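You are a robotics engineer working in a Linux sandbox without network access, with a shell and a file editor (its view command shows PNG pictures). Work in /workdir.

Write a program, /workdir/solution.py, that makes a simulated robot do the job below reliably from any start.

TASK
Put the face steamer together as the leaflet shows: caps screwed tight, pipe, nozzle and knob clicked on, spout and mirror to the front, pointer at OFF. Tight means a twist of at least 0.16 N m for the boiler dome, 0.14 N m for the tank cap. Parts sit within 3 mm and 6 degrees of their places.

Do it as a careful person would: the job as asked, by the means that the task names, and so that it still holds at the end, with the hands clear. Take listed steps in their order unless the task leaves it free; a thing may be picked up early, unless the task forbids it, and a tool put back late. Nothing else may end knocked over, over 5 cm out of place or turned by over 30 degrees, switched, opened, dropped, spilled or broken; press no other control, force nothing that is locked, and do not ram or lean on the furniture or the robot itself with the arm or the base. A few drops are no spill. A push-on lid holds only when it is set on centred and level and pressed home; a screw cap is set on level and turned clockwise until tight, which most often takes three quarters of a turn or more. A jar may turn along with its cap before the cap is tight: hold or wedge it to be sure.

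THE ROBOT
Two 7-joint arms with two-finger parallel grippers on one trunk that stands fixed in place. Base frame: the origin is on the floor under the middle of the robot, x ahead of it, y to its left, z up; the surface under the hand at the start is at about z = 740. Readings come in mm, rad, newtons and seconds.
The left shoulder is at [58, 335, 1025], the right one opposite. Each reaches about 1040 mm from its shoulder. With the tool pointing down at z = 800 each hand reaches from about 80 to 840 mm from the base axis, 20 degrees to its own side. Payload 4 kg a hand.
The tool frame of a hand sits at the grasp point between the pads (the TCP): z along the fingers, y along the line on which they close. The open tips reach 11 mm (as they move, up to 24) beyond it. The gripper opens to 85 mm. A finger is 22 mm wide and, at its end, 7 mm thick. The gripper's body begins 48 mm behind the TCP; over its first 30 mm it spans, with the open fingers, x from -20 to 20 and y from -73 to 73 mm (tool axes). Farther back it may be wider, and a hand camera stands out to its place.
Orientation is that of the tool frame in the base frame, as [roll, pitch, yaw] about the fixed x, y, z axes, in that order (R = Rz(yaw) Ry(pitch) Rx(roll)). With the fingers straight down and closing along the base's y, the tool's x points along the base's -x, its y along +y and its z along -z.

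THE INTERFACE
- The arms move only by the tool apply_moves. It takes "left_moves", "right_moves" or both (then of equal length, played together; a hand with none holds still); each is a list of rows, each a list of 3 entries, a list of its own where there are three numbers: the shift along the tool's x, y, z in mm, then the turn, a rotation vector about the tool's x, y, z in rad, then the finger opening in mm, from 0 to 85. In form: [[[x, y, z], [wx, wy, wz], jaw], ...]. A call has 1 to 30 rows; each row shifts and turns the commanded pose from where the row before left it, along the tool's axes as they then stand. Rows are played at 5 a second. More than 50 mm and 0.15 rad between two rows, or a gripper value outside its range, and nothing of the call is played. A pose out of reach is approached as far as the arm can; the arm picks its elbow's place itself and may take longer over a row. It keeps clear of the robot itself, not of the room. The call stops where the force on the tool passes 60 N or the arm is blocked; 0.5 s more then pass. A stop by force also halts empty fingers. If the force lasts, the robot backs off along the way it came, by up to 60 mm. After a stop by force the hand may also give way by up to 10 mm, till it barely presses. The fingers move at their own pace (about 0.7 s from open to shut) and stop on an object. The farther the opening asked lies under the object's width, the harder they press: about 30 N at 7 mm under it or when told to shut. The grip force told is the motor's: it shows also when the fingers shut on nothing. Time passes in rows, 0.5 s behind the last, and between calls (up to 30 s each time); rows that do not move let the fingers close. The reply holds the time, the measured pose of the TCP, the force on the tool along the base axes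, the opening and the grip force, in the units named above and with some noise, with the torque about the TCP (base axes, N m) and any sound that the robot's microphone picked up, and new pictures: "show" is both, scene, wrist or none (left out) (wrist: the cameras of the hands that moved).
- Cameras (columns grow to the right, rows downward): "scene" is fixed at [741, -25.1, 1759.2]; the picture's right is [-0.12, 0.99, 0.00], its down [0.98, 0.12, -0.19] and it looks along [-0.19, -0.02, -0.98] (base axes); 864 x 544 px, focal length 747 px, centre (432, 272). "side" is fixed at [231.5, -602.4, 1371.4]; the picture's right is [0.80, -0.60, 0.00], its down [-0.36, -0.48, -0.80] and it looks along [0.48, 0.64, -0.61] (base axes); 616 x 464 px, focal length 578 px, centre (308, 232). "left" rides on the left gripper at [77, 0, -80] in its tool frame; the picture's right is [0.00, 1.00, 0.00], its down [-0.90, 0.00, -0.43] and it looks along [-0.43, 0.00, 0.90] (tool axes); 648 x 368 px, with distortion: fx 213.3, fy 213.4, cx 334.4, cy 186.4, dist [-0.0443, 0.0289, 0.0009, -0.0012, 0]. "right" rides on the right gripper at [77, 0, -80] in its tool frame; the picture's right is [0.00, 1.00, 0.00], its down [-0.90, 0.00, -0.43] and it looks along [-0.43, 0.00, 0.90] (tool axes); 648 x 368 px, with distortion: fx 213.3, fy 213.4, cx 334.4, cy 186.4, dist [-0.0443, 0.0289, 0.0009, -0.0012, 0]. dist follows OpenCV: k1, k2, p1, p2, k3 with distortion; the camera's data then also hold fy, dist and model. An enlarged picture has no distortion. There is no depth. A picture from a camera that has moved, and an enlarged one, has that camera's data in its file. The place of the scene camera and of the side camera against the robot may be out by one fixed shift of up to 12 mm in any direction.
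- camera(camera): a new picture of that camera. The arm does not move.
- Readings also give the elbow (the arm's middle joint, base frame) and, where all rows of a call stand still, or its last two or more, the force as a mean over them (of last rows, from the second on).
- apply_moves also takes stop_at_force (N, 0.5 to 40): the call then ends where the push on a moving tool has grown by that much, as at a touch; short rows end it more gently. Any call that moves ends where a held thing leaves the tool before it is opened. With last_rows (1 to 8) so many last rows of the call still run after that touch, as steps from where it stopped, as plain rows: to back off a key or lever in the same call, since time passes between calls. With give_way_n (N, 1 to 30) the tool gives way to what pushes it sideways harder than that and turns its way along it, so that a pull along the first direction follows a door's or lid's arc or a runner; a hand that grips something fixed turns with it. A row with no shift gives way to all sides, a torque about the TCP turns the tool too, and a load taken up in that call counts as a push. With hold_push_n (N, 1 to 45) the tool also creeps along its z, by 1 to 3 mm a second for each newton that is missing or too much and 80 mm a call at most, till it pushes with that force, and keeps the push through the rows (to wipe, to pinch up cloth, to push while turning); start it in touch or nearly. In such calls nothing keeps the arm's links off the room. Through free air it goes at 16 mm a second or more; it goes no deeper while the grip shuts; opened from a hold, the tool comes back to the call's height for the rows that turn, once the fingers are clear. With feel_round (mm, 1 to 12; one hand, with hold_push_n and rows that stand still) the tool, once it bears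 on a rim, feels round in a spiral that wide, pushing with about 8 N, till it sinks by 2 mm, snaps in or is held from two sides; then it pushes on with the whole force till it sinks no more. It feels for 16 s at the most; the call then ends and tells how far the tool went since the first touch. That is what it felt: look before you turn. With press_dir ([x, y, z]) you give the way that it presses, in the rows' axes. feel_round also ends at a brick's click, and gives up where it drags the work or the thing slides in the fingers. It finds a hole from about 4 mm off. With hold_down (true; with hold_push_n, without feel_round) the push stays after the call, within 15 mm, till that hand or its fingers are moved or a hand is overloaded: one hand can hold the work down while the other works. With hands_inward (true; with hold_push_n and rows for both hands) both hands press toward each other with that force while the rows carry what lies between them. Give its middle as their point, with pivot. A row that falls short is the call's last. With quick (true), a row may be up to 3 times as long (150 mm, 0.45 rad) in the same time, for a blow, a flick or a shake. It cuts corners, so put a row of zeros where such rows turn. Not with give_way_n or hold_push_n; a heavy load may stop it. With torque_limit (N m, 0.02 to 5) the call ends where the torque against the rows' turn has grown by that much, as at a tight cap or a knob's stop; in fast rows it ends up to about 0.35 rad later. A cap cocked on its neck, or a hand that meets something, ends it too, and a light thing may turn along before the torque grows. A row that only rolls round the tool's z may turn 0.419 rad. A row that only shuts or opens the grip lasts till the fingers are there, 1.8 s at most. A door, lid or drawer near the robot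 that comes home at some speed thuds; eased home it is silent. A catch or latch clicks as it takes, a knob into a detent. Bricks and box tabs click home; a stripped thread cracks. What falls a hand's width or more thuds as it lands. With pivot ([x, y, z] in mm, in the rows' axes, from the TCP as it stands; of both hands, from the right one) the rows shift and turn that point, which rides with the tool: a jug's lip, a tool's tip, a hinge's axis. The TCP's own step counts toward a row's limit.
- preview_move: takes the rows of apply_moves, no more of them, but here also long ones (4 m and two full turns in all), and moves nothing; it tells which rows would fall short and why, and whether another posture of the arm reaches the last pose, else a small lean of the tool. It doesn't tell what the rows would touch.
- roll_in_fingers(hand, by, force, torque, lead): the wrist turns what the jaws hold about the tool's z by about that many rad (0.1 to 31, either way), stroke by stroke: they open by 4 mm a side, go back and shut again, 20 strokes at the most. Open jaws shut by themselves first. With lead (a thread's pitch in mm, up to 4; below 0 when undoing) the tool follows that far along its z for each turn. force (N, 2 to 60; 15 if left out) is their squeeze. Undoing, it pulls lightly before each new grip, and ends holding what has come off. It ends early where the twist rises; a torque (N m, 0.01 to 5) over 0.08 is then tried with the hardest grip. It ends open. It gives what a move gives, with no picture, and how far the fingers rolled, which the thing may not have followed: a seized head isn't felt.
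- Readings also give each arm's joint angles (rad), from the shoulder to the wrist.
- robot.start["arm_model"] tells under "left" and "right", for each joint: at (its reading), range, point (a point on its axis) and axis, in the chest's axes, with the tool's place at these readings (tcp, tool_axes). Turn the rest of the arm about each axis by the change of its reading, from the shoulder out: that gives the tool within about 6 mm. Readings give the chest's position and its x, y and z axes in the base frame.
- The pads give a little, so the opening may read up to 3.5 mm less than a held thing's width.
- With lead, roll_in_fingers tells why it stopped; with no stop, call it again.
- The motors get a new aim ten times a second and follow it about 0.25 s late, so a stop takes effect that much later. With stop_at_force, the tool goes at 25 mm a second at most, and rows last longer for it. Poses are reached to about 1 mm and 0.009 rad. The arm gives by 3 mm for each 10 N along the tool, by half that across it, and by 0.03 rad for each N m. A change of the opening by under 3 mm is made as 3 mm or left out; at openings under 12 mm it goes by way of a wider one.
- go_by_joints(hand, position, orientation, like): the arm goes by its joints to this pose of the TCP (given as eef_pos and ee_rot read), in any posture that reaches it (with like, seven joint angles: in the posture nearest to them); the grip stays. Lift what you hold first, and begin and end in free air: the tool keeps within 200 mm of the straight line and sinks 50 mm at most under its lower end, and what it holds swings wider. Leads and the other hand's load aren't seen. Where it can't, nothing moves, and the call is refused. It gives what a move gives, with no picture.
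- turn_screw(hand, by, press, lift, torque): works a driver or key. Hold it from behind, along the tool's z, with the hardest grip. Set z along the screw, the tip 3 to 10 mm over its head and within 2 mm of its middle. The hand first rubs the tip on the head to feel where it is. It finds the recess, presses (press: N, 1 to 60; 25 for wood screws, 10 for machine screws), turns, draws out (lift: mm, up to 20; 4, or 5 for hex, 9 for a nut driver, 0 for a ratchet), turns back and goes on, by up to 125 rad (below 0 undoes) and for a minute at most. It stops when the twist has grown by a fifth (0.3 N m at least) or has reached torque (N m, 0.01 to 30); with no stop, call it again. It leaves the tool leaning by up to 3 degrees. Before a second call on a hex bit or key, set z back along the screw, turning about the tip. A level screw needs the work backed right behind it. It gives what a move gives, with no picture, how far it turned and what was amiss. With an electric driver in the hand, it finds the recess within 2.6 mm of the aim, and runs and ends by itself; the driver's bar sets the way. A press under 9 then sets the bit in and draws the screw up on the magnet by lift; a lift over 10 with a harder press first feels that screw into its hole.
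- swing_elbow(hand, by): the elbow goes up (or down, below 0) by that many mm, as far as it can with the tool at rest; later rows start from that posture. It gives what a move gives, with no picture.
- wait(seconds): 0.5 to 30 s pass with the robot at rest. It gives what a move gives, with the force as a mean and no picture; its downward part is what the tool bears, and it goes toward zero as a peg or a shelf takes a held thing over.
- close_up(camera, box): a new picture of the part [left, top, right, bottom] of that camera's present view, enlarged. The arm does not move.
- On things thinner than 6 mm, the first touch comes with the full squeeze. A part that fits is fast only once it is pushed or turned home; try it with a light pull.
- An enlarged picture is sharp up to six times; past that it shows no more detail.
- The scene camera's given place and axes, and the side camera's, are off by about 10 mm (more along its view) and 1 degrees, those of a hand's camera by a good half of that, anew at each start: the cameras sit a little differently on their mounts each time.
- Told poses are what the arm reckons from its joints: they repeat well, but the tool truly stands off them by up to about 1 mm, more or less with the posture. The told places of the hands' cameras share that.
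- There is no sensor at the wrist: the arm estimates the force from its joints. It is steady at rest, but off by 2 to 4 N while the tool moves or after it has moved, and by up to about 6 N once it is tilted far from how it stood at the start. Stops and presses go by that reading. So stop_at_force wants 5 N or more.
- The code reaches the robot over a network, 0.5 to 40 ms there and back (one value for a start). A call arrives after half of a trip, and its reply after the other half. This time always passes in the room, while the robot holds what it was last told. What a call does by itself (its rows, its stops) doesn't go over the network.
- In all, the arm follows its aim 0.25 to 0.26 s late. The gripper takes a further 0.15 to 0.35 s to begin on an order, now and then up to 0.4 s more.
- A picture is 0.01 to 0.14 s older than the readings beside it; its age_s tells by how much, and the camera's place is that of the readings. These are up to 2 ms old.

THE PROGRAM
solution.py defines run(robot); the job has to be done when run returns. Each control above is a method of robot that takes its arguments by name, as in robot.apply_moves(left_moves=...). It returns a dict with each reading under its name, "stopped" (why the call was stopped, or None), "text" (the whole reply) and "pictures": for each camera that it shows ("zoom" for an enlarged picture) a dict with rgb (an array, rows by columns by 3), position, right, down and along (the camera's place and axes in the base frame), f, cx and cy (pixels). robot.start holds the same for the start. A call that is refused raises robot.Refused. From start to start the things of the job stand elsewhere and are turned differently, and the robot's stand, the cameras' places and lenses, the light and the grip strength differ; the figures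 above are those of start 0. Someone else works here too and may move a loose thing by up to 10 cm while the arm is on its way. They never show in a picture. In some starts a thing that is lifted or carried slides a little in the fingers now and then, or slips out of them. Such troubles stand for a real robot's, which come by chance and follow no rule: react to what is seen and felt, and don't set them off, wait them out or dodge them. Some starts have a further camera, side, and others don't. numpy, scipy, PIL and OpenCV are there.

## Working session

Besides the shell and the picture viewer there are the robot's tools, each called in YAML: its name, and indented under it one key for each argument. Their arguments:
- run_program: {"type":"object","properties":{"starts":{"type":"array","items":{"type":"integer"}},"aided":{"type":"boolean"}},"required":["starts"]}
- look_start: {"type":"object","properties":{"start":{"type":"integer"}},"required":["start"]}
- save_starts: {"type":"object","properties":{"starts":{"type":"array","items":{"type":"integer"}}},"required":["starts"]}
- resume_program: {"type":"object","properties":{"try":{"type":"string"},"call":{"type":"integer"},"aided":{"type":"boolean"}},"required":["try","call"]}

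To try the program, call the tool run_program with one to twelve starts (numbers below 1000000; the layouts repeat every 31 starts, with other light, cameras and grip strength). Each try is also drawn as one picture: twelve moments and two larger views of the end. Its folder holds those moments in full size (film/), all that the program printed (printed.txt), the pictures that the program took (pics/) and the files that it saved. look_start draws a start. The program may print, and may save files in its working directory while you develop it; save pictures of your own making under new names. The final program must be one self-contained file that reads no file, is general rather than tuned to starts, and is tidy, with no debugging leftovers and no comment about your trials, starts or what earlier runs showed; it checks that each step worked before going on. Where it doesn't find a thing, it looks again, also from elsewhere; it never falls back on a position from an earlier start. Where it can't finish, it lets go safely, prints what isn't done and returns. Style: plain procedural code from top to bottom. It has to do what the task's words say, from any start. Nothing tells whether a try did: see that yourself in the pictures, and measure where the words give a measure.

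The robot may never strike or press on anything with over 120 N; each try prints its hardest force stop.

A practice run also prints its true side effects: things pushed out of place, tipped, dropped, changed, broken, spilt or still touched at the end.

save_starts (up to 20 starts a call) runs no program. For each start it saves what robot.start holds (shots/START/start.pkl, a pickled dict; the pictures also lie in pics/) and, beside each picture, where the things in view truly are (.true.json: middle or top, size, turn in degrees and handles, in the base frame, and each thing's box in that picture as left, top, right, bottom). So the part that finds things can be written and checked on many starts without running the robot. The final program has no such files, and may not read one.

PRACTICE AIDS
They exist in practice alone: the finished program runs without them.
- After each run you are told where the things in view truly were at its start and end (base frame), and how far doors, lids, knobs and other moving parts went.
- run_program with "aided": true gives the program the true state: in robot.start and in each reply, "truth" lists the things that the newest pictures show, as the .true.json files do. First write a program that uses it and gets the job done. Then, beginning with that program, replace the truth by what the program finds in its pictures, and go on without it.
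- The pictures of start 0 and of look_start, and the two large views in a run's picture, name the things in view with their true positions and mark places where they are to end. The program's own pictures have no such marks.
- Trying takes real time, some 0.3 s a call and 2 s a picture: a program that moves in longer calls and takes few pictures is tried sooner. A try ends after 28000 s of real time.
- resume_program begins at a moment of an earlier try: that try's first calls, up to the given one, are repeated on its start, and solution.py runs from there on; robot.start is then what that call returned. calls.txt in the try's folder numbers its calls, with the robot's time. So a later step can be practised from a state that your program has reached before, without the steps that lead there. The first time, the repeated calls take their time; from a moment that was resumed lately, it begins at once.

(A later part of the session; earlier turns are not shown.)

run_program:
  starts: [1,2,3,4,5,6,7,8]
  aided: true

```text
start 1: the program ran to its end; ended at 381 s after 316 calls; force stops 0; side effects: none; picture: runs/009_start1/film.png
truly, at the start (base frame, mm): steamer housing middle [644.0, 99.0, 772.0], turned -103.0 degrees; boiler cup middle [524.0, 302.0, 772.0], turned -92.0 degrees; sealing ring middle [723.0, 422.0, 755.0], turned -92.0 degrees; herb basket middle [719.0, 297.0, 759.0], turned -92.0 degrees; cucumber chunk middle [676.0, 358.0, 764.0], turned -92.0 degrees; water tank middle [519.0, -233.0, 790.0], turned -91.0 degrees; filter cartridge middle [621.0, -115.0, 779.0], turned -91.0 degrees; battery pack middle [619.0, -235.0, 772.0], turned -91.0 degrees; scent vial middle [570.0, -174.0, 768.0], turned -91.0 degrees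; stem mirror middle [716.0, -241.0, 821.0], turned -91.0 degrees; boiler dome middle [533.0, 427.0, 783.0], turned -92.0 degrees; steam pipe middle [619.0, 294.0, 771.0], turned -92.0 degrees; nozzle head middle [630.0, 430.0, 769.0], turned -127.0 degrees; tank cap middle [521.0, -113.0, 758.0], turned -91.0 degrees; timer knob middle [716.0, -111.0, 753.0], turned -41.0 degrees; blue tank tray middle [615.0, -175.0, 752.0], turned -91.0 degrees
truly, at the end (base frame, mm): steamer housing middle [644.0, 99.0, 772.0], turned -103.0 degrees; boiler cup middle [525.0, 302.0, 772.0], turned -92.0 degrees; sealing ring middle [728.0, 431.0, 754.0], turned -67.0 degrees; herb basket middle [719.0, 298.0, 759.0], turned -92.0 degrees; cucumber chunk middle [677.0, 358.0, 764.0], turned -104.0 degrees; water tank middle [518.0, -234.0, 790.0], turned -91.0 degrees; filter cartridge middle [621.0, -115.0, 779.0], turned -91.0 degrees; battery pack middle [619.0, -236.0, 772.0], turned -91.0 degrees; scent vial middle [568.0, -173.0, 768.0], turned -96.0 degrees; stem mirror middle [716.0, -242.0, 821.0], turned -91.0 degrees; boiler dome middle [532.0, 427.0, 783.0], turned -92.0 degrees; steam pipe middle [619.0, 295.0, 771.0], turned -92.0 degrees; nozzle head middle [632.0, 430.0, 769.0], turned -133.0 degrees; tank cap middle [521.0, -114.0, 758.0], turned -91.0 degrees; timer knob middle [715.0, -111.0, 753.0], turned -41.0 degrees; blue boiler tray middle [626.0, 359.0, 746.0], turned -92.0 degrees
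ip:[4, 0, 50] t0 w30.8  lift:[4, 0, 49] t0 w30.8  up:[4, -1, 49] t0 w30.8  carry:[3, -1, 49] t0 w30.8  shot:[3, -1, 49] t0 w30.8  back:[4, 0, 49] t0 w30.8 
pack 284.8 grip:[1, 0, 31] t0 w46.0  lift:[1, 0, 31] t0 w46.0  up:[1, 0, 31] t0 w46.0  carry:[1, 0, 31] t0 w46.0  shot:[1, 0, 31] t0 w46.0  back:[1, -1, 31] t0 w46.0 
vial 307.8 grip:[1, 0, 29] t2 w20.0  lift:[1, 0, 28] t3 w20.0  up:[1, -1, 28] t1 w20.0  carry:[1, 0, 28] t2 w20.0  shot:[1, 0, 28] t2 w20.0  back:[1, 0, 29] t2 w20.0 
cap 330.8 grip:[0, -1, 16] t0 w44.9  lift:[0, 0, 16] t0 w44.9  up:[0, 0, 17] t0 w44.9  carry:[0, 0, 16] t0 w44.9  shot:[0, 0, 16] t0 w44.9  back:[0, -1, 16] t0 w44.9 
knob 355.1 grip:[-1, 0, 20] t0 w27.6  lift:[-1, 0, 19] t0 w27.6  up:[-1, -1, 20] t0 w27.6  carry:[-1, 0, 19] t0 w27.6  shot:[-1, 0, 19] t0 w27.6  back:[-1, 0, 19] t0 w27.6 
mirror 378.9 grip:[7, 0, 60] t1 w58.0  lift:[8, 0, 60] t2 w58.0  up:[7, 0, 60] t1 w58.0  carry:[8, 0, 60] t2 w58.0  shot:[8, 0, 60] t2 w58.0  back:[8, 0, 60] t2 w58.0

start 2: the program ran to its end; ended at 372 s after 316 calls; force stops 0; side effects: none; picture: runs/009_start2/film.png
truly, at the start (base frame, mm): steamer housing middle [593.0, 50.0, 772.0], turned -92.0 degrees; boiler cup middle [515.0, 267.0, 772.0], turned -92.0 degrees; sealing ring middle [715.0, 383.0, 755.0], turned -92.0 degrees; herb basket middle [710.0, 259.0, 759.0], turned -92.0 degrees; cucumber chunk middle [667.0, 320.0, 764.0], turned -92.0 degrees; water tank middle [511.0, -258.0, 790.0], turned -90.0 degrees; filter cartridge middle [611.0, -138.0, 779.0], turned -90.0 degrees; battery pack middle [611.0, -258.0, 772.0], turned -90.0 degrees; scent vial middle [561.0, -198.0, 768.0], turned -90.0 degrees; stem mirror middle [708.0, -262.0, 821.0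], turned -90.0 degrees; boiler dome middle [525.0, 392.0, 783.0], turned -92.0 degrees; steam pipe middle [610.0, 258.0, 771.0], turned -92.0 degrees; nozzle head middle [622.0, 393.0, 769.0], turned -127.0 degrees; tank cap middle [511.0, -138.0, 758.0], turned -90.0 degrees; timer knob middle [706.0, -132.0, 753.0], turned -40.0 degrees; blue tank tray middle [606.0, -198.0, 752.0], turned -90.0 degrees
truly, at the end (base frame, mm): steamer housing middle [593.0, 50.0, 772.0], turned -92.0 degrees; boiler cup middle [516.0, 268.0, 772.0], turned -96.0 degrees; sealing ring middle [713.0, 385.0, 755.0], turned -91.0 degrees; herb basket middle [709.0, 260.0, 759.0], turned -92.0 degrees; cucumber chunk middle [668.0, 321.0, 764.0], turned -93.0 degrees; water tank middle [553.0, -274.0, 790.0], turned -89.0 degrees; filter cartridge middle [611.0, -138.0, 779.0], turned -90.0 degrees; battery pack middle [612.0, -259.0, 772.0], turned -89.0 degrees; scent vial middle [561.0, -199.0, 768.0], turned -89.0 degrees; stem mirror middle [778.0, -307.0, 751.0], turned -130.0 degrees; boiler dome middle [526.0, 392.0, 783.0], turned -101.0 degrees; steam pipe middle [610.0, 258.0, 771.0], turned -93.0 degrees; nozzle head middle [623.0, 394.0, 769.0], turned -131.0 degrees; tank cap middle [511.0, -138.0, 758.0], turned -80.0 degrees; timer knob middle [706.0, -133.0, 753.0], turned -39.0 degrees; blue boiler tray middle [617.0, 323.0, 746.0], turned -92.0 degrees
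0 w30.8  shot:[4, 0, 50] t0 w30.8  back:[4, 0, 50] t0 w30.8 
pack 276.6 grip:[1, 0, 30] t0 w46.0  lift:[1, -1, 30] t0 w46.0  up:[0, 0, 30] t0 w46.0  carry:[1, 0, 30] t0 w46.0  shot:[1, 0, 30] t0 w46.0  back:[1, -1, 30] t0 w46.0 
  MOVED vial hover tank [511.0, -258.0, 790.0] [552.0, -274.0, 790.0] -90.0 -89.0 0 279.7
vial 299.2 grip:[2, -1, 35] t1 w14.8  lift:[2, -1, 36] t0 w14.8  up:[2, 0, 36] t0 w14.8  carry:[2, 0, 35] t0 w14.8  shot:[2, 0, 35] t0 w14.8  back:[2, -1, 35] t0 w14.8 
cap 323.1 grip:[0, 0, 16] t0 w44.8  lift:[0, -1, 17] t0 w44.8  up:[0, 0, 16] t0 w44.4  carry:[0, 0, 16] t0 w44.4  shot:[0, 0, 16] t0 w44.4  back:[1, 0, 16] t0 w44.4 
knob 345.8 grip:[-1, -1, 20] t0 w27.6  lift:[-1, -1, 20] t0 w27.6  up:[-1, -1, 20] t0 w27.6  carry:[-2, 0, 20] t0 w27.6  shot:[-2, 0, 20] t0 w27.6  back:[-1, 0, 20] t0 w27.6 
mirror 370.0 grip:[7, 0, 60] t1 w58.0  lift:[6, -1, 60] t1 w58.0  up:[6, 0, 60] t1 w58.0  carry:[6, 2, 58] t4 w57.6  shot:[6, 2, 58] t4 w57.6  back:[6, 3, 58] t3 w57.6

start 3: the program ran to its end; ended at 383 s after 316 calls; force stops 0; side effects: none; picture: runs/009_start3/film.png
truly, at the start (base frame, mm): steamer housing middle [680.0, 0.0, 772.0], turned -76.0 degrees; boiler cup middle [562.0, 215.0, 772.0], turned -89.0 degrees; sealing ring middle [754.0, 345.0, 755.0], turned -89.0 degrees; herb basket middle [757.0, 220.0, 759.0], turned -89.0 degrees; cucumber chunk middle [710.0, 279.0, 764.0], turned -89.0 degrees; water tank middle [555.0, -328.0, 790.0], turned -97.0 degrees; filter cartridge middle [670.0, -222.0, 779.0], turned -97.0 degrees; battery pack middle [655.0, -341.0, 772.0], turned -97.0 degrees; scent vial middle [613.0, -275.0, 768.0], turned -97.0 degrees; stem mirror middle [750.0, -358.0, 821.0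], turned -97.0 degrees; boiler dome middle [564.0, 340.0, 783.0], turned -89.0 degrees; steam pipe middle [657.0, 213.0, 771.0], turned -89.0 degrees; nozzle head middle [661.0, 348.0, 769.0], turned -124.0 degrees; tank cap middle [571.0, -209.0, 758.0], turned -97.0 degrees; timer knob middle [765.0, -229.0, 753.0], turned -47.0 degrees; blue tank tray middle [657.0, -280.0, 752.0], turned -97.0 degrees
truly, at the end (base frame, mm): steamer housing middle [680.0, 0.0, 772.0], turned -76.0 degrees; boiler cup middle [562.0, 215.0, 772.0], turned -78.0 degrees; sealing ring middle [741.0, 333.0, 753.0], turned -119.0 degrees; herb basket middle [758.0, 220.0, 759.0], turned -88.0 degrees; cucumber chunk middle [711.0, 279.0, 764.0], turned -88.0 degrees; water tank middle [555.0, -328.0, 790.0], turned -97.0 degrees; filter cartridge middle [669.0, -222.0, 779.0], turned -97.0 degrees; battery pack middle [654.0, -341.0, 772.0], turned -97.0 degrees; scent vial middle [613.0, -275.0, 768.0], turned -97.0 degrees; stem mirror middle [782.0, -362.0, 761.0], turned -96.0 degrees; boiler dome middle [564.0, 340.0, 783.0], turned -84.0 degrees; steam pipe middle [657.0, 214.0, 771.0], turned -88.0 degrees; nozzle head middle [660.0, 349.0, 769.0], turned -126.0 degrees; tank cap middle [572.0, -254.0, 758.0], turned -95.0 degrees; timer knob middle [766.0, -228.0, 753.0], turned -48.0 degrees; blue tank tray middle [657.0, -280.0, 752.0], turned -97.0 degrees
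y:[5, 0, 50] t0 w30.9  shot:[5, 0, 50] t0 w30.9  back:[5, 0, 50] t0 w30.9 
pack 284.7 grip:[1, 0, 31] t0 w46.0  lift:[2, 1, 31] t0 w46.0  up:[1, 0, 31] t0 w46.0  carry:[2, 1, 30] t0 w46.0  shot:[2, 1, 30] t0 w46.0  back:[2, 1, 31] t0 w46.0 
vial 310.9 grip:[1, 0, 28] t0 w19.5  lift:[1, 0, 29] t1 w19.5  up:[1, 1, 29] t0 w19.5  carry:[1, 0, 28] t0 w19.5  shot:[1, 0, 28] t0 w19.5  back:[1, 0, 29] t0 w19.5 
  MOVED left cap cap [571.0, -210.0, 758.0] [572.0, -254.0, 758.0] -98.0 -95.0 0 335.0
cap 335.0 grip:[0, 0, 16] t0 w44.3  lift:[0, 0, 16] t0 w44.3  up:[0, 0, 16] t0 w44.3  carry:[0, 0, 16] t0 w44.3  shot:[0, 0, 16] t0 w44.3  back:[1, 0, 16] t0 w44.3 
knob 357.8 grip:[-1, 0, 19] t0 w27.5  lift:[-1, 0, 19] t0 w27.5  up:[0, 0, 19] t0 w27.5  carry:[-1, 0, 19] t0 w27.5  shot:[-1, 0, 19] t0 w27.5  back:[-1, 1, 19] t0 w27.5 
mirror 380.1 grip:[8, 0, 60] t2 w58.0  lift:[8, 0, 60] t1 w58.0  up:[7, 0, 60] t2 w58.0  carry:[8, 1, 60] t2 w58.0  shot:[8, 1, 60] t2 w58.0  back:[7, 1, 60] t2 w58.0

start 4: the program ran to its end; ended at 359 s after 317 calls; force stops 0; side effects: none; picture: runs/009_start4/film.png
truly, at the start (base frame, mm): steamer housing middle [645.0, -48.0, 772.0], turned -81.0 degrees; boiler cup middle [568.0, 150.0, 772.0], turned -91.0 degrees; sealing ring middle [765.0, 272.0, 755.0], turned -91.0 degrees; herb basket middle [763.0, 147.0, 759.0], turned -91.0 degrees; cucumber chunk middle [719.0, 208.0, 764.0], turned -91.0 degrees; water tank middle [569.0, -386.0, 790.0], turned -92.0 degrees; filter cartridge middle [672.0, -269.0, 779.0], turned -92.0 degrees; battery pack middle [669.0, -389.0, 772.0], turned -92.0 degrees; scent vial middle [620.0, -328.0, 768.0], turned -92.0 degrees; stem mirror middle [765.0, -397.0, 821.0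], turned -92.0 degrees; boiler dome middle [575.0, 275.0, 783.0], turned -91.0 degrees; steam pipe middle [663.0, 144.0, 771.0], turned -91.0 degrees; nozzle head middle [672.0, 279.0, 769.0], turned -126.0 degrees; tank cap middle [572.0, -266.0, 758.0], turned -92.0 degrees; timer knob middle [767.0, -267.0, 753.0], turned -42.0 degrees
truly, at the end (base frame, mm): steamer housing middle [645.0, -48.0, 772.0], turned -81.0 degrees; boiler cup middle [568.0, 149.0, 772.0], turned -96.0 degrees; sealing ring middle [765.0, 272.0, 755.0], turned -91.0 degrees; herb basket middle [763.0, 147.0, 759.0], turned -91.0 degrees; cucumber chunk middle [719.0, 207.0, 764.0], turned -91.0 degrees; water tank middle [569.0, -386.0, 790.0], turned -92.0 degrees; filter cartridge middle [672.0, -270.0, 779.0], turned -92.0 degrees; battery pack middle [669.0, -389.0, 772.0], turned -91.0 degrees; scent vial middle [620.0, -328.0, 768.0], turned -102.0 degrees; stem mirror middle [766.0, -397.0, 821.0], turned -92.0 degrees; boiler dome middle [575.0, 274.0, 783.0], turned -91.0 degrees; steam pipe middle [663.0, 144.0, 771.0], turned -91.0 degrees; nozzle head middle [671.0, 278.0, 769.0], turned -126.0 degrees; tank cap middle [572.0, -266.0, 758.0], turned -92.0 degrees; timer knob middle [767.0, -267.0, 753.0], turned -41.0 degrees; blue tank tray middle [665.0, -329.0, 752.0], turned -92.0 degrees
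238.8 grip:[4, 0, 50] t1 w30.8  lift:[4, 0, 50] t1 w30.8  up:[4, 0, 50] t1 w30.8  carry:[4, 0, 50] t1 w30.8  shot:[4, 0, 50] t1 w30.8  back:[4, 0, 50] t1 w30.8 
pack 263.7 grip:[2, 1, 30] t0 w46.0  lift:[2, 1, 31] t0 w46.0  up:[2, 0, 31] t0 w46.0  carry:[2, 0, 30] t0 w46.0  shot:[2, 0, 30] t0 w46.0  back:[2, 1, 31] t0 w46.0 
vial 286.8 grip:[0, 0, 28] t0 w20.0  lift:[0, 1, 28] t1 w20.0  up:[0, 1, 29] t1 w20.0  carry:[0, 1, 28] t1 w19.6  shot:[0, 1, 28] t1 w19.6  back:[1, 1, 31] t0 w19.6 
cap 310.5 grip:[0, 0, 17] t0 w44.9  lift:[0, 1, 17] t1 w44.9  up:[0, 0, 17] t1 w44.9  carry:[0, 1, 17] t0 w44.9  shot:[0, 1, 17] t0 w44.9  back:[0, 0, 16] t0 w44.9 
knob 333.3 grip:[-1, 1, 19] t1 w27.6  lift:[-2, 1, 18] t1 w27.6  up:[-2, 1, 19] t1 w27.6  carry:[-1, 0, 18] t1 w27.6  shot:[-1, 0, 18] t1 w27.6  back:[-2, 1, 18] t1 w27.6 
mirror 357.1 grip:[7, 1, 61] t2 w58.0  lift:[6, 0, 61] t2 w58.0  up:[7, 1, 61] t2 w58.0  carry:[7, 0, 60] t2 w58.0  shot:[7, 0, 60] t2 w58.0  back:[6, 0, 61] t2 w58.0

start 5: the program ran to its end; ended at 388 s after 320 calls; force stops 0; side effects: none; picture: runs/009_start5/film.png
truly, at the start (base frame, mm): steamer housing middle [647.0, 48.0, 772.0], turned -81.0 degrees; boiler cup middle [567.0, 250.0, 772.0], turned -90.0 degrees; sealing ring middle [762.0, 375.0, 755.0], turned -90.0 degrees; herb basket middle [762.0, 250.0, 759.0], turned -90.0 degrees; cucumber chunk middle [717.0, 310.0, 764.0], turned -90.0 degrees; water tank middle [569.0, -282.0, 790.0], turned -97.0 degrees; filter cartridge middle [683.0, -174.0, 779.0], turned -97.0 degrees; battery pack middle [669.0, -293.0, 772.0], turned -97.0 degrees; scent vial middle [626.0, -228.0, 768.0], turned -97.0 degrees; stem mirror middle [764.0, -310.0, 821.0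], turned -97.0 degrees; boiler dome middle [572.0, 375.0, 783.0], turned -90.0 degrees; steam pipe middle [662.0, 245.0, 771.0], turned -90.0 degrees; nozzle head middle [669.0, 381.0, 769.0], turned -125.0 degrees; tank cap middle [583.0, -163.0, 758.0], turned -97.0 degrees; timer knob middle [778.0, -180.0, 753.0], turned -47.0 degrees; blue tank tray middle [671.0, -233.0, 752.0], turned -97.0 degrees
truly, at the end (base frame, mm): steamer housing middle [647.0, 48.0, 772.0], turned -81.0 degrees; boiler cup middle [567.0, 251.0, 772.0], turned -90.0 degrees; sealing ring middle [751.0, 364.0, 755.0], turned -122.0 degrees; herb basket middle [762.0, 250.0, 759.0], turned -90.0 degrees; cucumber chunk middle [768.0, 314.0, 764.0], turned -96.0 degrees; water tank middle [569.0, -282.0, 790.0], turned -96.0 degrees; filter cartridge middle [683.0, -174.0, 779.0], turned -96.0 degrees; battery pack middle [670.0, -293.0, 772.0], turned -96.0 degrees; scent vial middle [626.0, -227.0, 768.0], turned -98.0 degrees; stem mirror middle [765.0, -309.0, 821.0], turned -97.0 degrees; boiler dome middle [572.0, 375.0, 783.0], turned -89.0 degrees; steam pipe middle [662.0, 245.0, 771.0], turned -90.0 degrees; nozzle head middle [670.0, 380.0, 769.0], turned -125.0 degrees; tank cap middle [583.0, -163.0, 758.0], turned -97.0 degrees; timer knob middle [777.0, -180.0, 753.0], turned -47.0 degrees; blue boiler tray middle [667.0, 310.0, 746.0], turned -90.0 degrees
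ridge 266.7 grip:[4, 0, 50] t0 w30.8  lift:[5, 0, 51] t0 w30.8  up:[4, 0, 50] t0 w30.8  carry:[5, 0, 50] t1 w30.8  shot:[5, 0, 50] t1 w30.8  back:[5, 0, 50] t0 w30.8 
pack 291.9 grip:[2, 0, 30] t0 w46.1  lift:[1, 0, 30] t0 w46.1  up:[2, 0, 30] t0 w46.1  carry:[2, 0, 31] t0 w46.1  shot:[2, 0, 31] t0 w46.1  back:[2, 0, 30] t0 w46.1 
vial 314.3 grip:[0, 1, 28] t1 w20.0  lift:[0, 0, 28] t2 w20.0  up:[0, 0, 28] t2 w20.0  carry:[1, 0, 28] t2 w20.0  shot:[1, 0, 28] t2 w20.0  back:[0, 0, 28] t2 w20.0 
cap 337.5 grip:[1, 0, 17] t0 w44.8  lift:[0, 0, 16] t1 w44.8  up:[0, 0, 17] t1 w44.8  carry:[1, 0, 17] t1 w44.8  shot:[1, 0, 17] t1 w44.8  back:[0, 0, 16] t1 w44.8 
knob 362.4 grip:[0, 0, 21] t0 w27.6  lift:[0, 0, 20] t1 w27.6  up:[0, 0, 21] t1 w27.6  carry:[1, 0, 21] t0 w27.6  shot:[1, 0, 21] t0 w27.6  back:[0, 0, 21] t0 w27.6 
mirror 385.1 grip:[7, 0, 61] t2 w58.0  lift:[6, 1, 61] t2 w58.0  up:[6, 1, 61] t2 w58.0  carry:[6, 1, 61] t2 w58.0  shot:[6, 1, 61] t2 w58.0  back:[6, 0, 61] t2 w58.0

start 6: the program ran to its end; ended at 374 s after 316 calls; force stops 0; side effects: none; picture: runs/009_start6/film.png
truly, at the start (base frame, mm): steamer housing middle [590.0, -12.0, 772.0], turned -90.0 degrees; boiler cup middle [525.0, 193.0, 772.0], turned -93.0 degrees; sealing ring middle [726.0, 309.0, 755.0], turned -93.0 degrees; herb basket middle [720.0, 184.0, 759.0], turned -93.0 degrees; cucumber chunk middle [678.0, 246.0, 764.0], turned -93.0 degrees; water tank middle [527.0, -343.0, 790.0], turned -84.0 degrees; filter cartridge middle [614.0, -213.0, 779.0], turned -84.0 degrees; battery pack middle [626.0, -333.0, 772.0], turned -84.0 degrees; scent vial middle [570.0, -278.0, 768.0], turned -84.0 degrees; stem mirror middle [723.0, -328.0, 821.0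], turned -84.0 degrees; boiler dome middle [536.0, 318.0, 783.0], turned -93.0 degrees; steam pipe middle [620.0, 184.0, 771.0], turned -93.0 degrees; nozzle head middle [633.0, 319.0, 769.0], turned -128.0 degrees; tank cap middle [514.0, -223.0, 758.0], turned -84.0 degrees; timer knob middle [708.0, -199.0, 753.0], turned -34.0 degrees; blue boiler tray middle [628.0, 249.0, 746.0], turned -93.0 degrees
truly, at the end (base frame, mm): steamer housing middle [590.0, -12.0, 772.0], turned -90.0 degrees; boiler cup middle [525.0, 193.0, 772.0], turned -93.0 degrees; sealing ring middle [724.0, 311.0, 755.0], turned -89.0 degrees; herb basket middle [720.0, 185.0, 759.0], turned -93.0 degrees; cucumber chunk middle [677.0, 247.0, 764.0], turned -93.0 degrees; water tank middle [526.0, -341.0, 790.0], turned -81.0 degrees; filter cartridge middle [614.0, -213.0, 779.0], turned -84.0 degrees; battery pack middle [627.0, -333.0, 772.0], turned -84.0 degrees; scent vial middle [571.0, -279.0, 768.0], turned -84.0 degrees; stem mirror middle [723.0, -328.0, 821.0], turned -84.0 degrees; boiler dome middle [536.0, 318.0, 783.0], turned -93.0 degrees; steam pipe middle [620.0, 185.0, 771.0], turned -93.0 degrees; nozzle head middle [632.0, 320.0, 769.0], turned -128.0 degrees; tank cap middle [514.0, -223.0, 758.0], turned -84.0 degrees; timer knob middle [709.0, -200.0, 753.0], turned -35.0 degrees; blue tank tray middle [615.0, -274.0, 752.0], turned -84.0 degrees
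1.0 grip:[4, 0, 50] t0 w30.8  lift:[5, 0, 50] t0 w30.8  up:[4, 0, 50] t1 w30.8  carry:[5, 0, 51] t1 w30.8  shot:[5, 0, 51] t1 w30.8  back:[4, 0, 50] t0 w30.8 
pack 283.6 grip:[1, 0, 30] t0 w46.0  lift:[0, 1, 31] t1 w46.0  up:[0, 0, 30] t1 w46.0  carry:[0, 0, 31] t0 w46.0  shot:[0, 0, 31] t0 w46.0  back:[1, 0, 31] t0 w46.0 
vial 305.8 grip:[0, 0, 28] t2 w20.0  lift:[0, 0, 28] t2 w20.0  up:[0, 0, 28] t2 w20.0  carry:[0, 0, 27] t2 w20.0  shot:[0, 0, 27] t2 w20.0  back:[0, 0, 28] t2 w20.0 
cap 326.9 grip:[-1, 0, 17] t0 w44.8  lift:[0, 0, 17] t0 w44.8  up:[-1, 0, 16] t0 w44.8  carry:[0, 0, 17] t0 w44.8  shot:[0, 0, 17] t0 w44.8  back:[0, 1, 16] t0 w44.8 
knob 348.9 grip:[-2, 0, 19] t1 w28.0  lift:[-2, 0, 19] t1 w28.0  up:[-3, 0, 18] t1 w28.0  carry:[-2, 0, 18] t1 w28.0  shot:[-2, 0, 18] t1 w28.0  back:[-2, 0, 19] t1 w28.0 
mirror 372.1 grip:[7, 0, 61] t1 w58.0  lift:[7, 0, 61] t1 w58.0  up:[7, 0, 61] t1 w58.0  carry:[7, 0, 61] t1 w58.0  shot:[7, 0, 61] t1 w58.0  back:[7, 0, 61] t1 w58.0

start 7: the program ran to its end; ended at 380 s after 316 calls; force stops 0; side effects: none; picture: runs/009_start7/film.png
truly, at the start (base frame, mm): steamer housing middle [663.0, 1.0, 772.0], turned -102.0 degrees; boiler cup middle [570.0, 203.0, 772.0], turned -86.0 degrees; sealing ring middle [755.0, 342.0, 755.0], turned -86.0 degrees; herb basket middle [764.0, 217.0, 759.0], turned -86.0 degrees; cucumber chunk middle [715.0, 274.0, 764.0], turned -86.0 degrees; water tank middle [539.0, -325.0, 790.0], turned -101.0 degrees; filter cartridge middle [661.0, -227.0, 779.0], turned -101.0 degrees; battery pack middle [637.0, -345.0, 772.0], turned -101.0 degrees; scent vial middle [600.0, -276.0, 768.0], turned -101.0 degrees; stem mirror middle [731.0, -369.0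, 821.0], turned -101.0 degrees; boiler dome middle [566.0, 328.0, 783.0], turned -86.0 degrees; steam pipe middle [665.0, 205.0, 771.0], turned -86.0 degrees; nozzle head middle [662.0, 341.0, 769.0], turned -121.0 degrees; tank cap middle [563.0, -208.0, 758.0], turned -101.0 degrees; timer knob middle [755.0, -241.0, 753.0], turned -51.0 degrees; blue tank tray middle [644.0, -285.0, 752.0], turned -101.0 degrees
truly, at the end (base frame, mm): steamer housing middle [663.0, 1.0, 772.0], turned -102.0 degrees; boiler cup middle [570.0, 203.0, 772.0], turned -86.0 degrees; sealing ring middle [754.0, 333.0, 754.0], turned -93.0 degrees; herb basket middle [765.0, 217.0, 759.0], turned -86.0 degrees; cucumber chunk middle [716.0, 275.0, 764.0], turned -86.0 degrees; water tank middle [538.0, -325.0, 790.0], turned -102.0 degrees; filter cartridge middle [661.0, -228.0, 779.0], turned -101.0 degrees; battery pack middle [638.0, -345.0, 772.0], turned -101.0 degrees; scent vial middle [599.0, -277.0, 768.0], turned -101.0 degrees; stem mirror middle [731.0, -369.0, 821.0], turned -102.0 degrees; boiler dome middle [566.0, 328.0, 783.0], turned -86.0 degrees; steam pipe middle [665.0, 206.0, 771.0], turned -86.0 degrees; nozzle head middle [664.0, 342.0, 769.0], turned -121.0 degrees; tank cap middle [563.0, -208.0, 758.0], turned -102.0 degrees; timer knob middle [756.0, -241.0, 753.0], turned -51.0 degrees; blue tank tray middle [644.0, -285.0, 752.0], turned -101.0 degrees
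:[4, -1, 50] t1 w30.4  lift:[4, -1, 50] t1 w30.4  up:[4, 0, 50] t1 w30.4  carry:[4, -1, 49] t1 w30.4  shot:[4, -1, 49] t1 w30.4  back:[4, 0, 49] t1 w30.4 
pack 279.4 grip:[1, 0, 31] t0 w46.1  lift:[1, 0, 32] t1 w46.1  up:[2, 0, 31] t1 w46.1  carry:[1, 0, 32] t1 w46.1  shot:[1, 0, 32] t1 w46.1  back:[1, 0, 31] t1 w46.1 
vial 302.6 grip:[1, 0, 28] t1 w19.5  lift:[0, 0, 27] t2 w19.5  up:[1, 0, 28] t1 w19.5  carry:[1, 0, 27] t1 w19.5  shot:[1, 0, 27] t1 w19.5  back:[1, 0, 28] t1 w19.5 
cap 328.1 grip:[-1, 0, 17] t0 w44.0  lift:[0, 1, 17] t0 w44.0  up:[0, 0, 17] t0 w44.0  carry:[-1, 0, 16] t0 w44.0  shot:[-1, 0, 16] t0 w44.0  back:[0, 0, 18] t0 w44.0 
knob 353.1 grip:[-1, 0, 19] t0 w27.5  lift:[0, 0, 19] t0 w27.5  up:[-1, 0, 18] t1 w27.5  carry:[-1, 0, 18] t1 w27.5  shot:[-1, 0, 18] t1 w27.5  back:[-1, 0, 19] t0 w27.5 
mirror 376.8 grip:[8, -1, 60] t2 w57.9  lift:[8, -1, 60] t2 w57.9  up:[7, 0, 60] t2 w57.9  carry:[8, -1, 61] t2 w57.9  shot:[8, -1, 61] t2 w57.9  back:[7, 0, 60] t1 w57.9

start 8: the program ran to its end; ended at 369 s after 320 calls; force stops 1, the hardest at 65 N; side effects: none; picture: runs/009_start8/film.png
truly, at the start (base frame, mm): steamer housing middle [673.0, 54.0, 772.0], turned -95.0 degrees; boiler cup middle [576.0, 255.0, 772.0], turned -92.0 degrees; sealing ring middle [775.0, 374.0, 755.0], turned -92.0 degrees; herb basket middle [771.0, 249.0, 759.0], turned -92.0 degrees; cucumber chunk middle [728.0, 310.0, 764.0], turned -92.0 degrees; water tank middle [579.0, -296.0, 790.0], turned -83.0 degrees; filter cartridge middle [664.0, -165.0, 779.0], turned -83.0 degrees; battery pack middle [678.0, -284.0, 772.0], turned -83.0 degrees; scent vial middle [621.0, -230.0, 768.0], turned -83.0 degrees; stem mirror middle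 [775.0, -278.0, 821.0], turned -83.0 degrees; boiler dome middle [585.0, 379.0, 783.0], turned -92.0 degrees; steam pipe middle [671.0, 247.0, 771.0], turned -92.0 degrees; nozzle head middle [682.0, 382.0, 769.0], turned -127.0 degrees; tank cap middle [565.0, -177.0, 758.0], turned -83.0 degrees; timer knob middle [758.0, -149.0, 753.0], turned -33.0 degrees; blue tank tray middle [666.0, -225.0, 752.0], turned -83.0 degrees
truly, at the end (base frame, mm): steamer housing middle [673.0, 54.0, 772.0], turned -95.0 degrees; boiler cup middle [577.0, 254.0, 772.0], turned -91.0 degrees; sealing ring middle [765.0, 363.0, 753.0], turned -120.0 degrees; herb basket middle [771.0, 249.0, 759.0], turned -92.0 degrees; cucumber chunk middle [728.0, 309.0, 764.0], turned -92.0 degrees; water tank middle [624.0, -291.0, 790.0], turned -93.0 degrees; filter cartridge middle [664.0, -165.0, 779.0], turned -83.0 degrees; battery pack middle [679.0, -285.0, 772.0], turned -83.0 degrees; scent vial middle [622.0, -230.0, 768.0], turned -83.0 degrees; stem mirror middle [775.0, -277.0, 821.0], turned -83.0 degrees; boiler dome middle [586.0, 378.0, 783.0], turned -92.0 degrees; steam pipe middle [670.0, 248.0, 771.0], turned -92.0 degrees; nozzle head middle [682.0, 381.0, 769.0], turned -127.0 degrees; tank cap middle [565.0, -177.0, 758.0], turned -83.0 degrees; timer knob middle [759.0, -149.0, 753.0], turned -34.0 degrees; blue boiler tray middle [678.0, 312.0, 746.0], turned -92.0 degrees
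 shot:[1, 1, 29] t0 w46.0  back:[1, 0, 29] t0 w46.0 
  MOVED vial near tank [628.0, -278.0, 790.0] [624.0, -273.0, 790.0] -83.0 -97.0 0 283.2
  MOVED vial down tank [624.0, -273.0, 790.0] [627.0, -289.0, 790.0] -97.0 -98.0 0 284.5
  MOVED put tank [627.0, -289.0, 790.0] [626.0, -293.0, 792.0] -98.0 -97.0 4 298.2
vial 300.2 grip:[10, 2, 54] t0 w11.6  lift:[6, 0, 62] t0 w11.6  up:[-6, 1, 161] t0 w11.6  carry:[51, -235, 110] t0 w11.6  shot:[51, -235, 110] t0 w11.6  back:[6, 2, 57] t0 w11.6 
cap 322.3 grip:[0, 0, 17] t0 w44.8  lift:[1, 1, 16] t0 w44.8  up:[0, 0, 16] t0 w44.8  carry:[0, 0, 17] t0 w44.8  shot:[0, 0, 17] t0 w44.8  back:[0, 0, 16] t0 w44.8 
knob 344.4 grip:[-1, 0, 18] t0 w27.9  lift:[-2, 0, 18] t0 w27.9  up:[-2, 0, 18] t0 w27.9  carry:[-2, 0, 18] t0 w27.9  shot:[-2, 0, 18] t0 w27.9  back:[-2, 1, 18] t0 w27.9 
mirror 366.2 grip:[6, 1, 59] t1 w58.0  lift:[6, 1, 60] t2 w58.0  up:[7, 1, 60] t2 w58.0  carry:[7, 1, 59] t1 w58.0  shot:[7, 1, 59] t1 w58.0  back:[7, 1, 59] t1 w58.0
```

```bash
cd /workdir; python3 - <<'E'
import re
for s in range(1,9):
    print('--- start',s)
    for l in open(f'runs/009_start{s}/printed.txt'):
        l=l.rstrip()
        if not l: continue
        if 'MOVED' in l: print(l); continue
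        v=[list(map(int,m.split(','))) for m in re.findall(r':\[(-?\d+, -?\d+, -?\d+)\]',l)]
        t=[int(float(x)) for x in re.findall(r' t(\d+)',l)]
        if v and (max(max(abs(a-b) for a,b in zip(x,v[0])) for x in v)>1 or max(t)>2 or 'heard' in l or 'reach' in l): print(l[:330])
E
```

```text
--- start 1
ring 68.7 grip:[-7, -13, 18] t39 w0.0  lift:[-9, -20, 62] t13 w0.0  up:[-29, -40, 157] t13 w0.0  carry:[-272, 128, 116] t13 w0.0  shot:[-272, 128, 116] t13 w0.0  back:[-8, -19, 57] t13 w0.0
head 189.7 grip:[6, 1, 7] t0 w41.6  lift:[7, 2, 7] t0 w41.6  up:[7, 1, 7] t0 w41.6  carry:[6, 2, 8] t3 w41.6  shot:[6, 2, 8] t3 w41.6  back:[6, 2, 8] t3 w41.6
vial 307.8 grip:[1, 0, 29] t2 w20.0  lift:[1, 0, 28] t3 w20.0  up:[1, -1, 28] t1 w20.0  carry:[1, 0, 28] t2 w20.0  shot:[1, 0, 28] t2 w20.0  back:[1, 0, 29] t2 w20.0
--- start 2
ring 70.6 grip:[0, -22, 23] t4 w6.4  lift:[-1, -22, 23] t4 w6.4  up:[-1, -22, 24] t4 w6.4  carry:[-1, -22, 24] t4 w6.0  shot:[-1, -22, 24] t4 w6.0  back:[-1, -22, 25] t0 w6.0
dome 139.7 grip:[0, 0, 14] t0 w60.0  lift:[-1, 0, 14] t1 w60.0  up:[0, 0, 14] t0 w59.6  carry:[-1, 0, 14] t1 w59.2  shot:[-1, 0, 14] t1 w59.2  back:[-1, 0, 18] t0 w58.8
tank 231.0 grip:[1, 0, 28] t0 w52.0  lift:[0, -1, 27] t0 w52.0  up:[1, 0, 27] t0 w52.0  carry:[0, -1, 32] t0 w52.0  shot:[0, -1, 32] t0 w52.0  back:[0, 0, 32] t0 w52.0
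  MOVED vial hover tank [511.0, -258.0, 790.0] [552.0, -274.0, 790.0] -90.0 -89.0 0 279.7
mirror 370.0 grip:[7, 0, 60] t1 w58.0  lift:[6, -1, 60] t1 w58.0  up:[6, 0, 60] t1 w58.0  carry:[6, 2, 58] t4 w57.6  shot:[6, 2, 58] t4 w57.6  back:[6, 3, 58] t3 w57.6
--- start 3
ring 71.8 grip:[6, -23, 25] t7 w4.4  lift:[15, -23, 26] t22 w3.1  up:[14, -23, 27] t22 w3.1  carry:[15, -23, 26] t22 w3.1  shot:[15, -23, 26] t22 w3.1  back:[14, -22, 26] t22 w3.1
tank 237.6 grip:[0, 0, 28] t0 w52.1  lift:[-1, 0, 28] t0 w52.1  up:[0, 0, 28] t0 w52.1  carry:[0, 0, 27] t0 w52.1  shot:[0, 0, 27] t0 w52.1  back:[-1, 0, 35] t0 w52.1
  MOVED left cap cap [571.0, -210.0, 758.0] [572.0, -254.0, 758.0] -98.0 -95.0 0 335.0
--- start 4
ring 59.0 grip:[-85, -17, 194] t0 w0.0  lift:[-85, -17, 192] t0 w0.0 ['left hand out of reach, approached as far as the arm can: row 1 (row 1: joint 7 at its end (1 is at the shoulder); short by 13.0 mm and 0.035 rad)'] up:[-85, -16, 190] t0 w0.0 ['left hand out of reach, approached as far as the arm can: row 1 (row 1: joint 7 a
vial 286.8 grip:[0, 0, 28] t0 w20.0  lift:[0, 1, 28] t1 w20.0  up:[0, 1, 29] t1 w20.0  carry:[0, 1, 28] t1 w19.6  shot:[0, 1, 28] t1 w19.6  back:[1, 1, 31] t0 w19.6
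--- start 5
ring 74.6 grip:[5, -23, 25] t5 w4.8  lift:[14, -23, 26] t18 w3.2  up:[13, -23, 25] t18 w3.2  carry:[13, -22, 26] t18 w3.2  shot:[13, -22, 26] t18 w3.2  back:[13, -23, 25] t18 w3.2
  MOVED chunk hover chunk [717.0, 310.0, 764.0] [768.0, 315.0, 764.0] -90.0 -96.0 0 100.5
--- start 6
--- start 7
ring 72.1 grip:[5, -23, 25] t1 w4.0  lift:[12, -25, 55] t0 w0.0 ['stopped in row 3 (left hand): the held thing left the tool; the commanded pose is now the measured one'] up:[3, -46, 154] t0 w0.0  carry:[-258, 127, 156] t0 w0.0  shot:[-258, 127, 156] t0 w0.0  back:[11, -26, 55] t0 w0.0
--- start 8
ring 72.8 grip:[8, -23, 24] t10 w4.4  lift:[13, -22, 25] t18 w3.2  up:[13, -23, 25] t18 w3.2  carry:[13, -22, 25] t18 w3.2  shot:[13, -22, 25] t18 w3.2  back:[12, -23, 25] t18 w3.2
  MOVED tank hover tank [579.0, -296.0, 790.0] [628.0, -279.0, 790.0] -83.0 -83.0 0 214.6
  MOVED vial near tank [628.0, -278.0, 790.0] [624.0, -273.0, 790.0] -83.0 -97.0 0 283.2
  MOVED vial down tank [624.0, -273.0, 790.0] [627.0, -289.0, 790.0] -97.0 -98.0 0 284.5
  MOVED put tank [627.0, -289.0, 790.0] [626.0, -293.0, 792.0] -98.0 -97.0 4 298.2
vial 300.2 grip:[10, 2, 54] t0 w11.6  lift:[6, 0, 62] t0 w11.6  up:[-6, 1, 161] t0 w11.6  carry:[51, -235, 110] t0 w11.6  shot:[51, -235, 110] t0 w11.6  back:[6, 2, 57] t0 w11.6
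```

```bash
cd /workdir; python3 - <<'E'
import pickle
for i in range(20):
    s=pickle.load(open(f'shots/{i}/start.pkl','rb'))
    print(i,s['left_joint angles'],s['left_ee_rot'],s['right_joint angles'],s['right_ee_rot'])
E
grep -n 'reach' runs/009_start*/printed.txt | cut -c1-60; head -30 runs/009_start4/calls.txt | tail -8
```

```text
0 [-0.291, 0.386, -0.688, 1.518, 0.25, 1.328, 2.719] [3.142, -0.002, -3.14] [-0.08, 0.328, -0.733, 1.459, 0.22, 1.438, 2.487] [3.142, 0.0, -3.14]
1 [-0.688, 0.726, -1.391, 1.494, 0.714, 1.508, 2.443] [3.142, 0.002, 3.141] [0.117, 0.567, -0.531, 1.257, 0.279, 1.388, 2.513] [3.14, 0.002, 3.141]
2 [0.031, 0.11, -0.295, 1.552, 0.031, 1.484, 2.815] [-3.142, 0.0, 3.141] [-0.082, 0.531, -0.717, 1.337, 0.344, 1.396, 2.519] [-3.141, 0.0, 3.142]
3 [0.145, 0.283, -0.408, 1.466, 0.112, 1.415, 2.585] [3.141, 0.0, -3.14] [-0.606, 0.609, -1.382, 1.429, 0.595, 1.58, 2.41] [3.14, 0.0, -3.142]
4 [-0.442, 0.105, 0.274, 1.737, -0.031, 1.304, -2.419] [-3.141, 0.002, 3.141] [-0.637, 0.339, -1.307, 1.513, 0.328, 1.536, 2.473] [-3.141, 0.003, 3.141]
5 [-0.304, 0.456, -0.843, 1.419, 0.339, 1.415, 2.602] [3.142, 0.0, -3.14] [-0.319, 0.525, -0.953, 1.426, 0.428, 1.407, 2.506] [3.141, 0.0, -3.14]
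6 [-0.147, 0.354, -0.52, 1.403, 0.175, 1.429, 2.77] [-3.142, 0.0, 3.142] [-0.279, 0.265, -0.85, 1.499, 0.199, 1.464, 2.567] [3.141, 0.002, -3.142]
7 [-0.073, 0.335, -0.379, 1.48, 0.124, 1.353, 2.829] [3.141, -0.001, -3.14] [-0.562, 0.588, -1.281, 1.468, 0.564, 1.497, 2.429] [-3.141, 0.002, -3.142]
8 [0.054, 0.195, -0.4, 1.428, 0.075, 1.532, 2.691] [-3.14, 0.002, -3.14] [0.009, 0.272, -0.572, 1.377, 0.145, 1.534, 2.571] [3.141, 0.0, 3.14]
9 [-0.133, 0.428, -0.606, 1.401, 0.243, 1.386, 2.663] [3.141, 0.0, -3.14] [-0.609, 0.358, -1.286, 1.566, 0.344, 1.477, 2.452] [-3.141, 0.0, -3.138]
10 [-0.431, 0.443, -1.236, 1.539, 0.421, 1.459, 2.32] [3.141, 0.0, 3.141] [0.269, 0.36, -0.401, 1.248, 0.138, 1.56, 2.492] [-3.141, 0.0, -3.141]
11 [-0.216, 0.527, -0.866, 1.36, 0.398, 1.433, 2.506] [-3.142, 0.0, -3.141] [-0.417, 0.518, -1.056, 1.419, 0.447, 1.461, 2.512] [3.14, -0.002, -3.142]
12 [0.133, 0.342, -0.538, 1.323, 0.173, 1.524, 2.489] [-3.142, 0.0, -3.14] [-0.641, 0.339, -1.311, 1.52, 0.326, 1.532, 2.477] [3.142, 0.0, -3.138]
13 [-0.517, 0.606, -1.257, 1.466, 0.574, 1.482, 2.407] [-3.142, 0.0, 3.141] [-0.38, 0.552, -1.03, 1.47, 0.475, 1.386, 2.471] [-3.142, 0.002, 3.141]
14 [2.457, -0.777, 1.463, 1.492, 0.78, 1.7, 2.231] [3.141, 0.002, -3.14] [-0.642, 0.344, -1.302, 1.564, 0.335, 1.487, 2.468] [-3.14, 0.002, 3.142]
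15 [-0.19, 0.529, -0.838, 1.36, 0.389, 1.422, 2.506] [-3.142, 0.0, 3.141] [-0.737, 0.574, -1.473, 1.414, 0.572, 1.649, 2.475] [3.14, 0.0, -3.14]
16 [-0.367, 0.426, 0.476, 1.396, -0.194, 1.365, -2.297] [3.141, 0.0, -3.141] [-0.71, 0.419, -1.504, 1.475, 0.419, 1.63, 2.381] [-3.141, 0.002, 3.14]
17 [-0.084, 0.513, -0.703, 1.312, 0.326, 1.431, 2.541] [-3.141, 0.001, 3.141] [-0.103, 0.267, -0.688, 1.398, 0.168, 1.534, 2.569] [3.14, 0.0, 3.141]
18 [0.145, 0.262, -0.391, 1.408, 0.099, 1.492, 2.608] [3.141, -0.002, -3.14] [-0.724, 0.571, -1.34, 1.595, 0.56, 1.426, 2.475] [3.141, 0.0, -3.142]
19 [-0.094, 0.297, -0.682, 1.534, 0.188, 1.379, 2.536] [3.142, 0.0, -3.138] [-0.571, 0.363, -1.274, 1.536, 0.351, 1.499, 2.436] [-3.14, 0.002, -3.136]
runs/009_start4/printed.txt:2:ring 59.0 grip:[-85, -17, 194]
23 22.5 s close_up
24 23.3 s apply_moves
25 24.2 s apply_moves
26 26.1 s apply_moves
27 27.2 s apply_moves
28 28.5 s apply_moves
29 31.1 s apply_moves
30 31.8 s apply_moves
```

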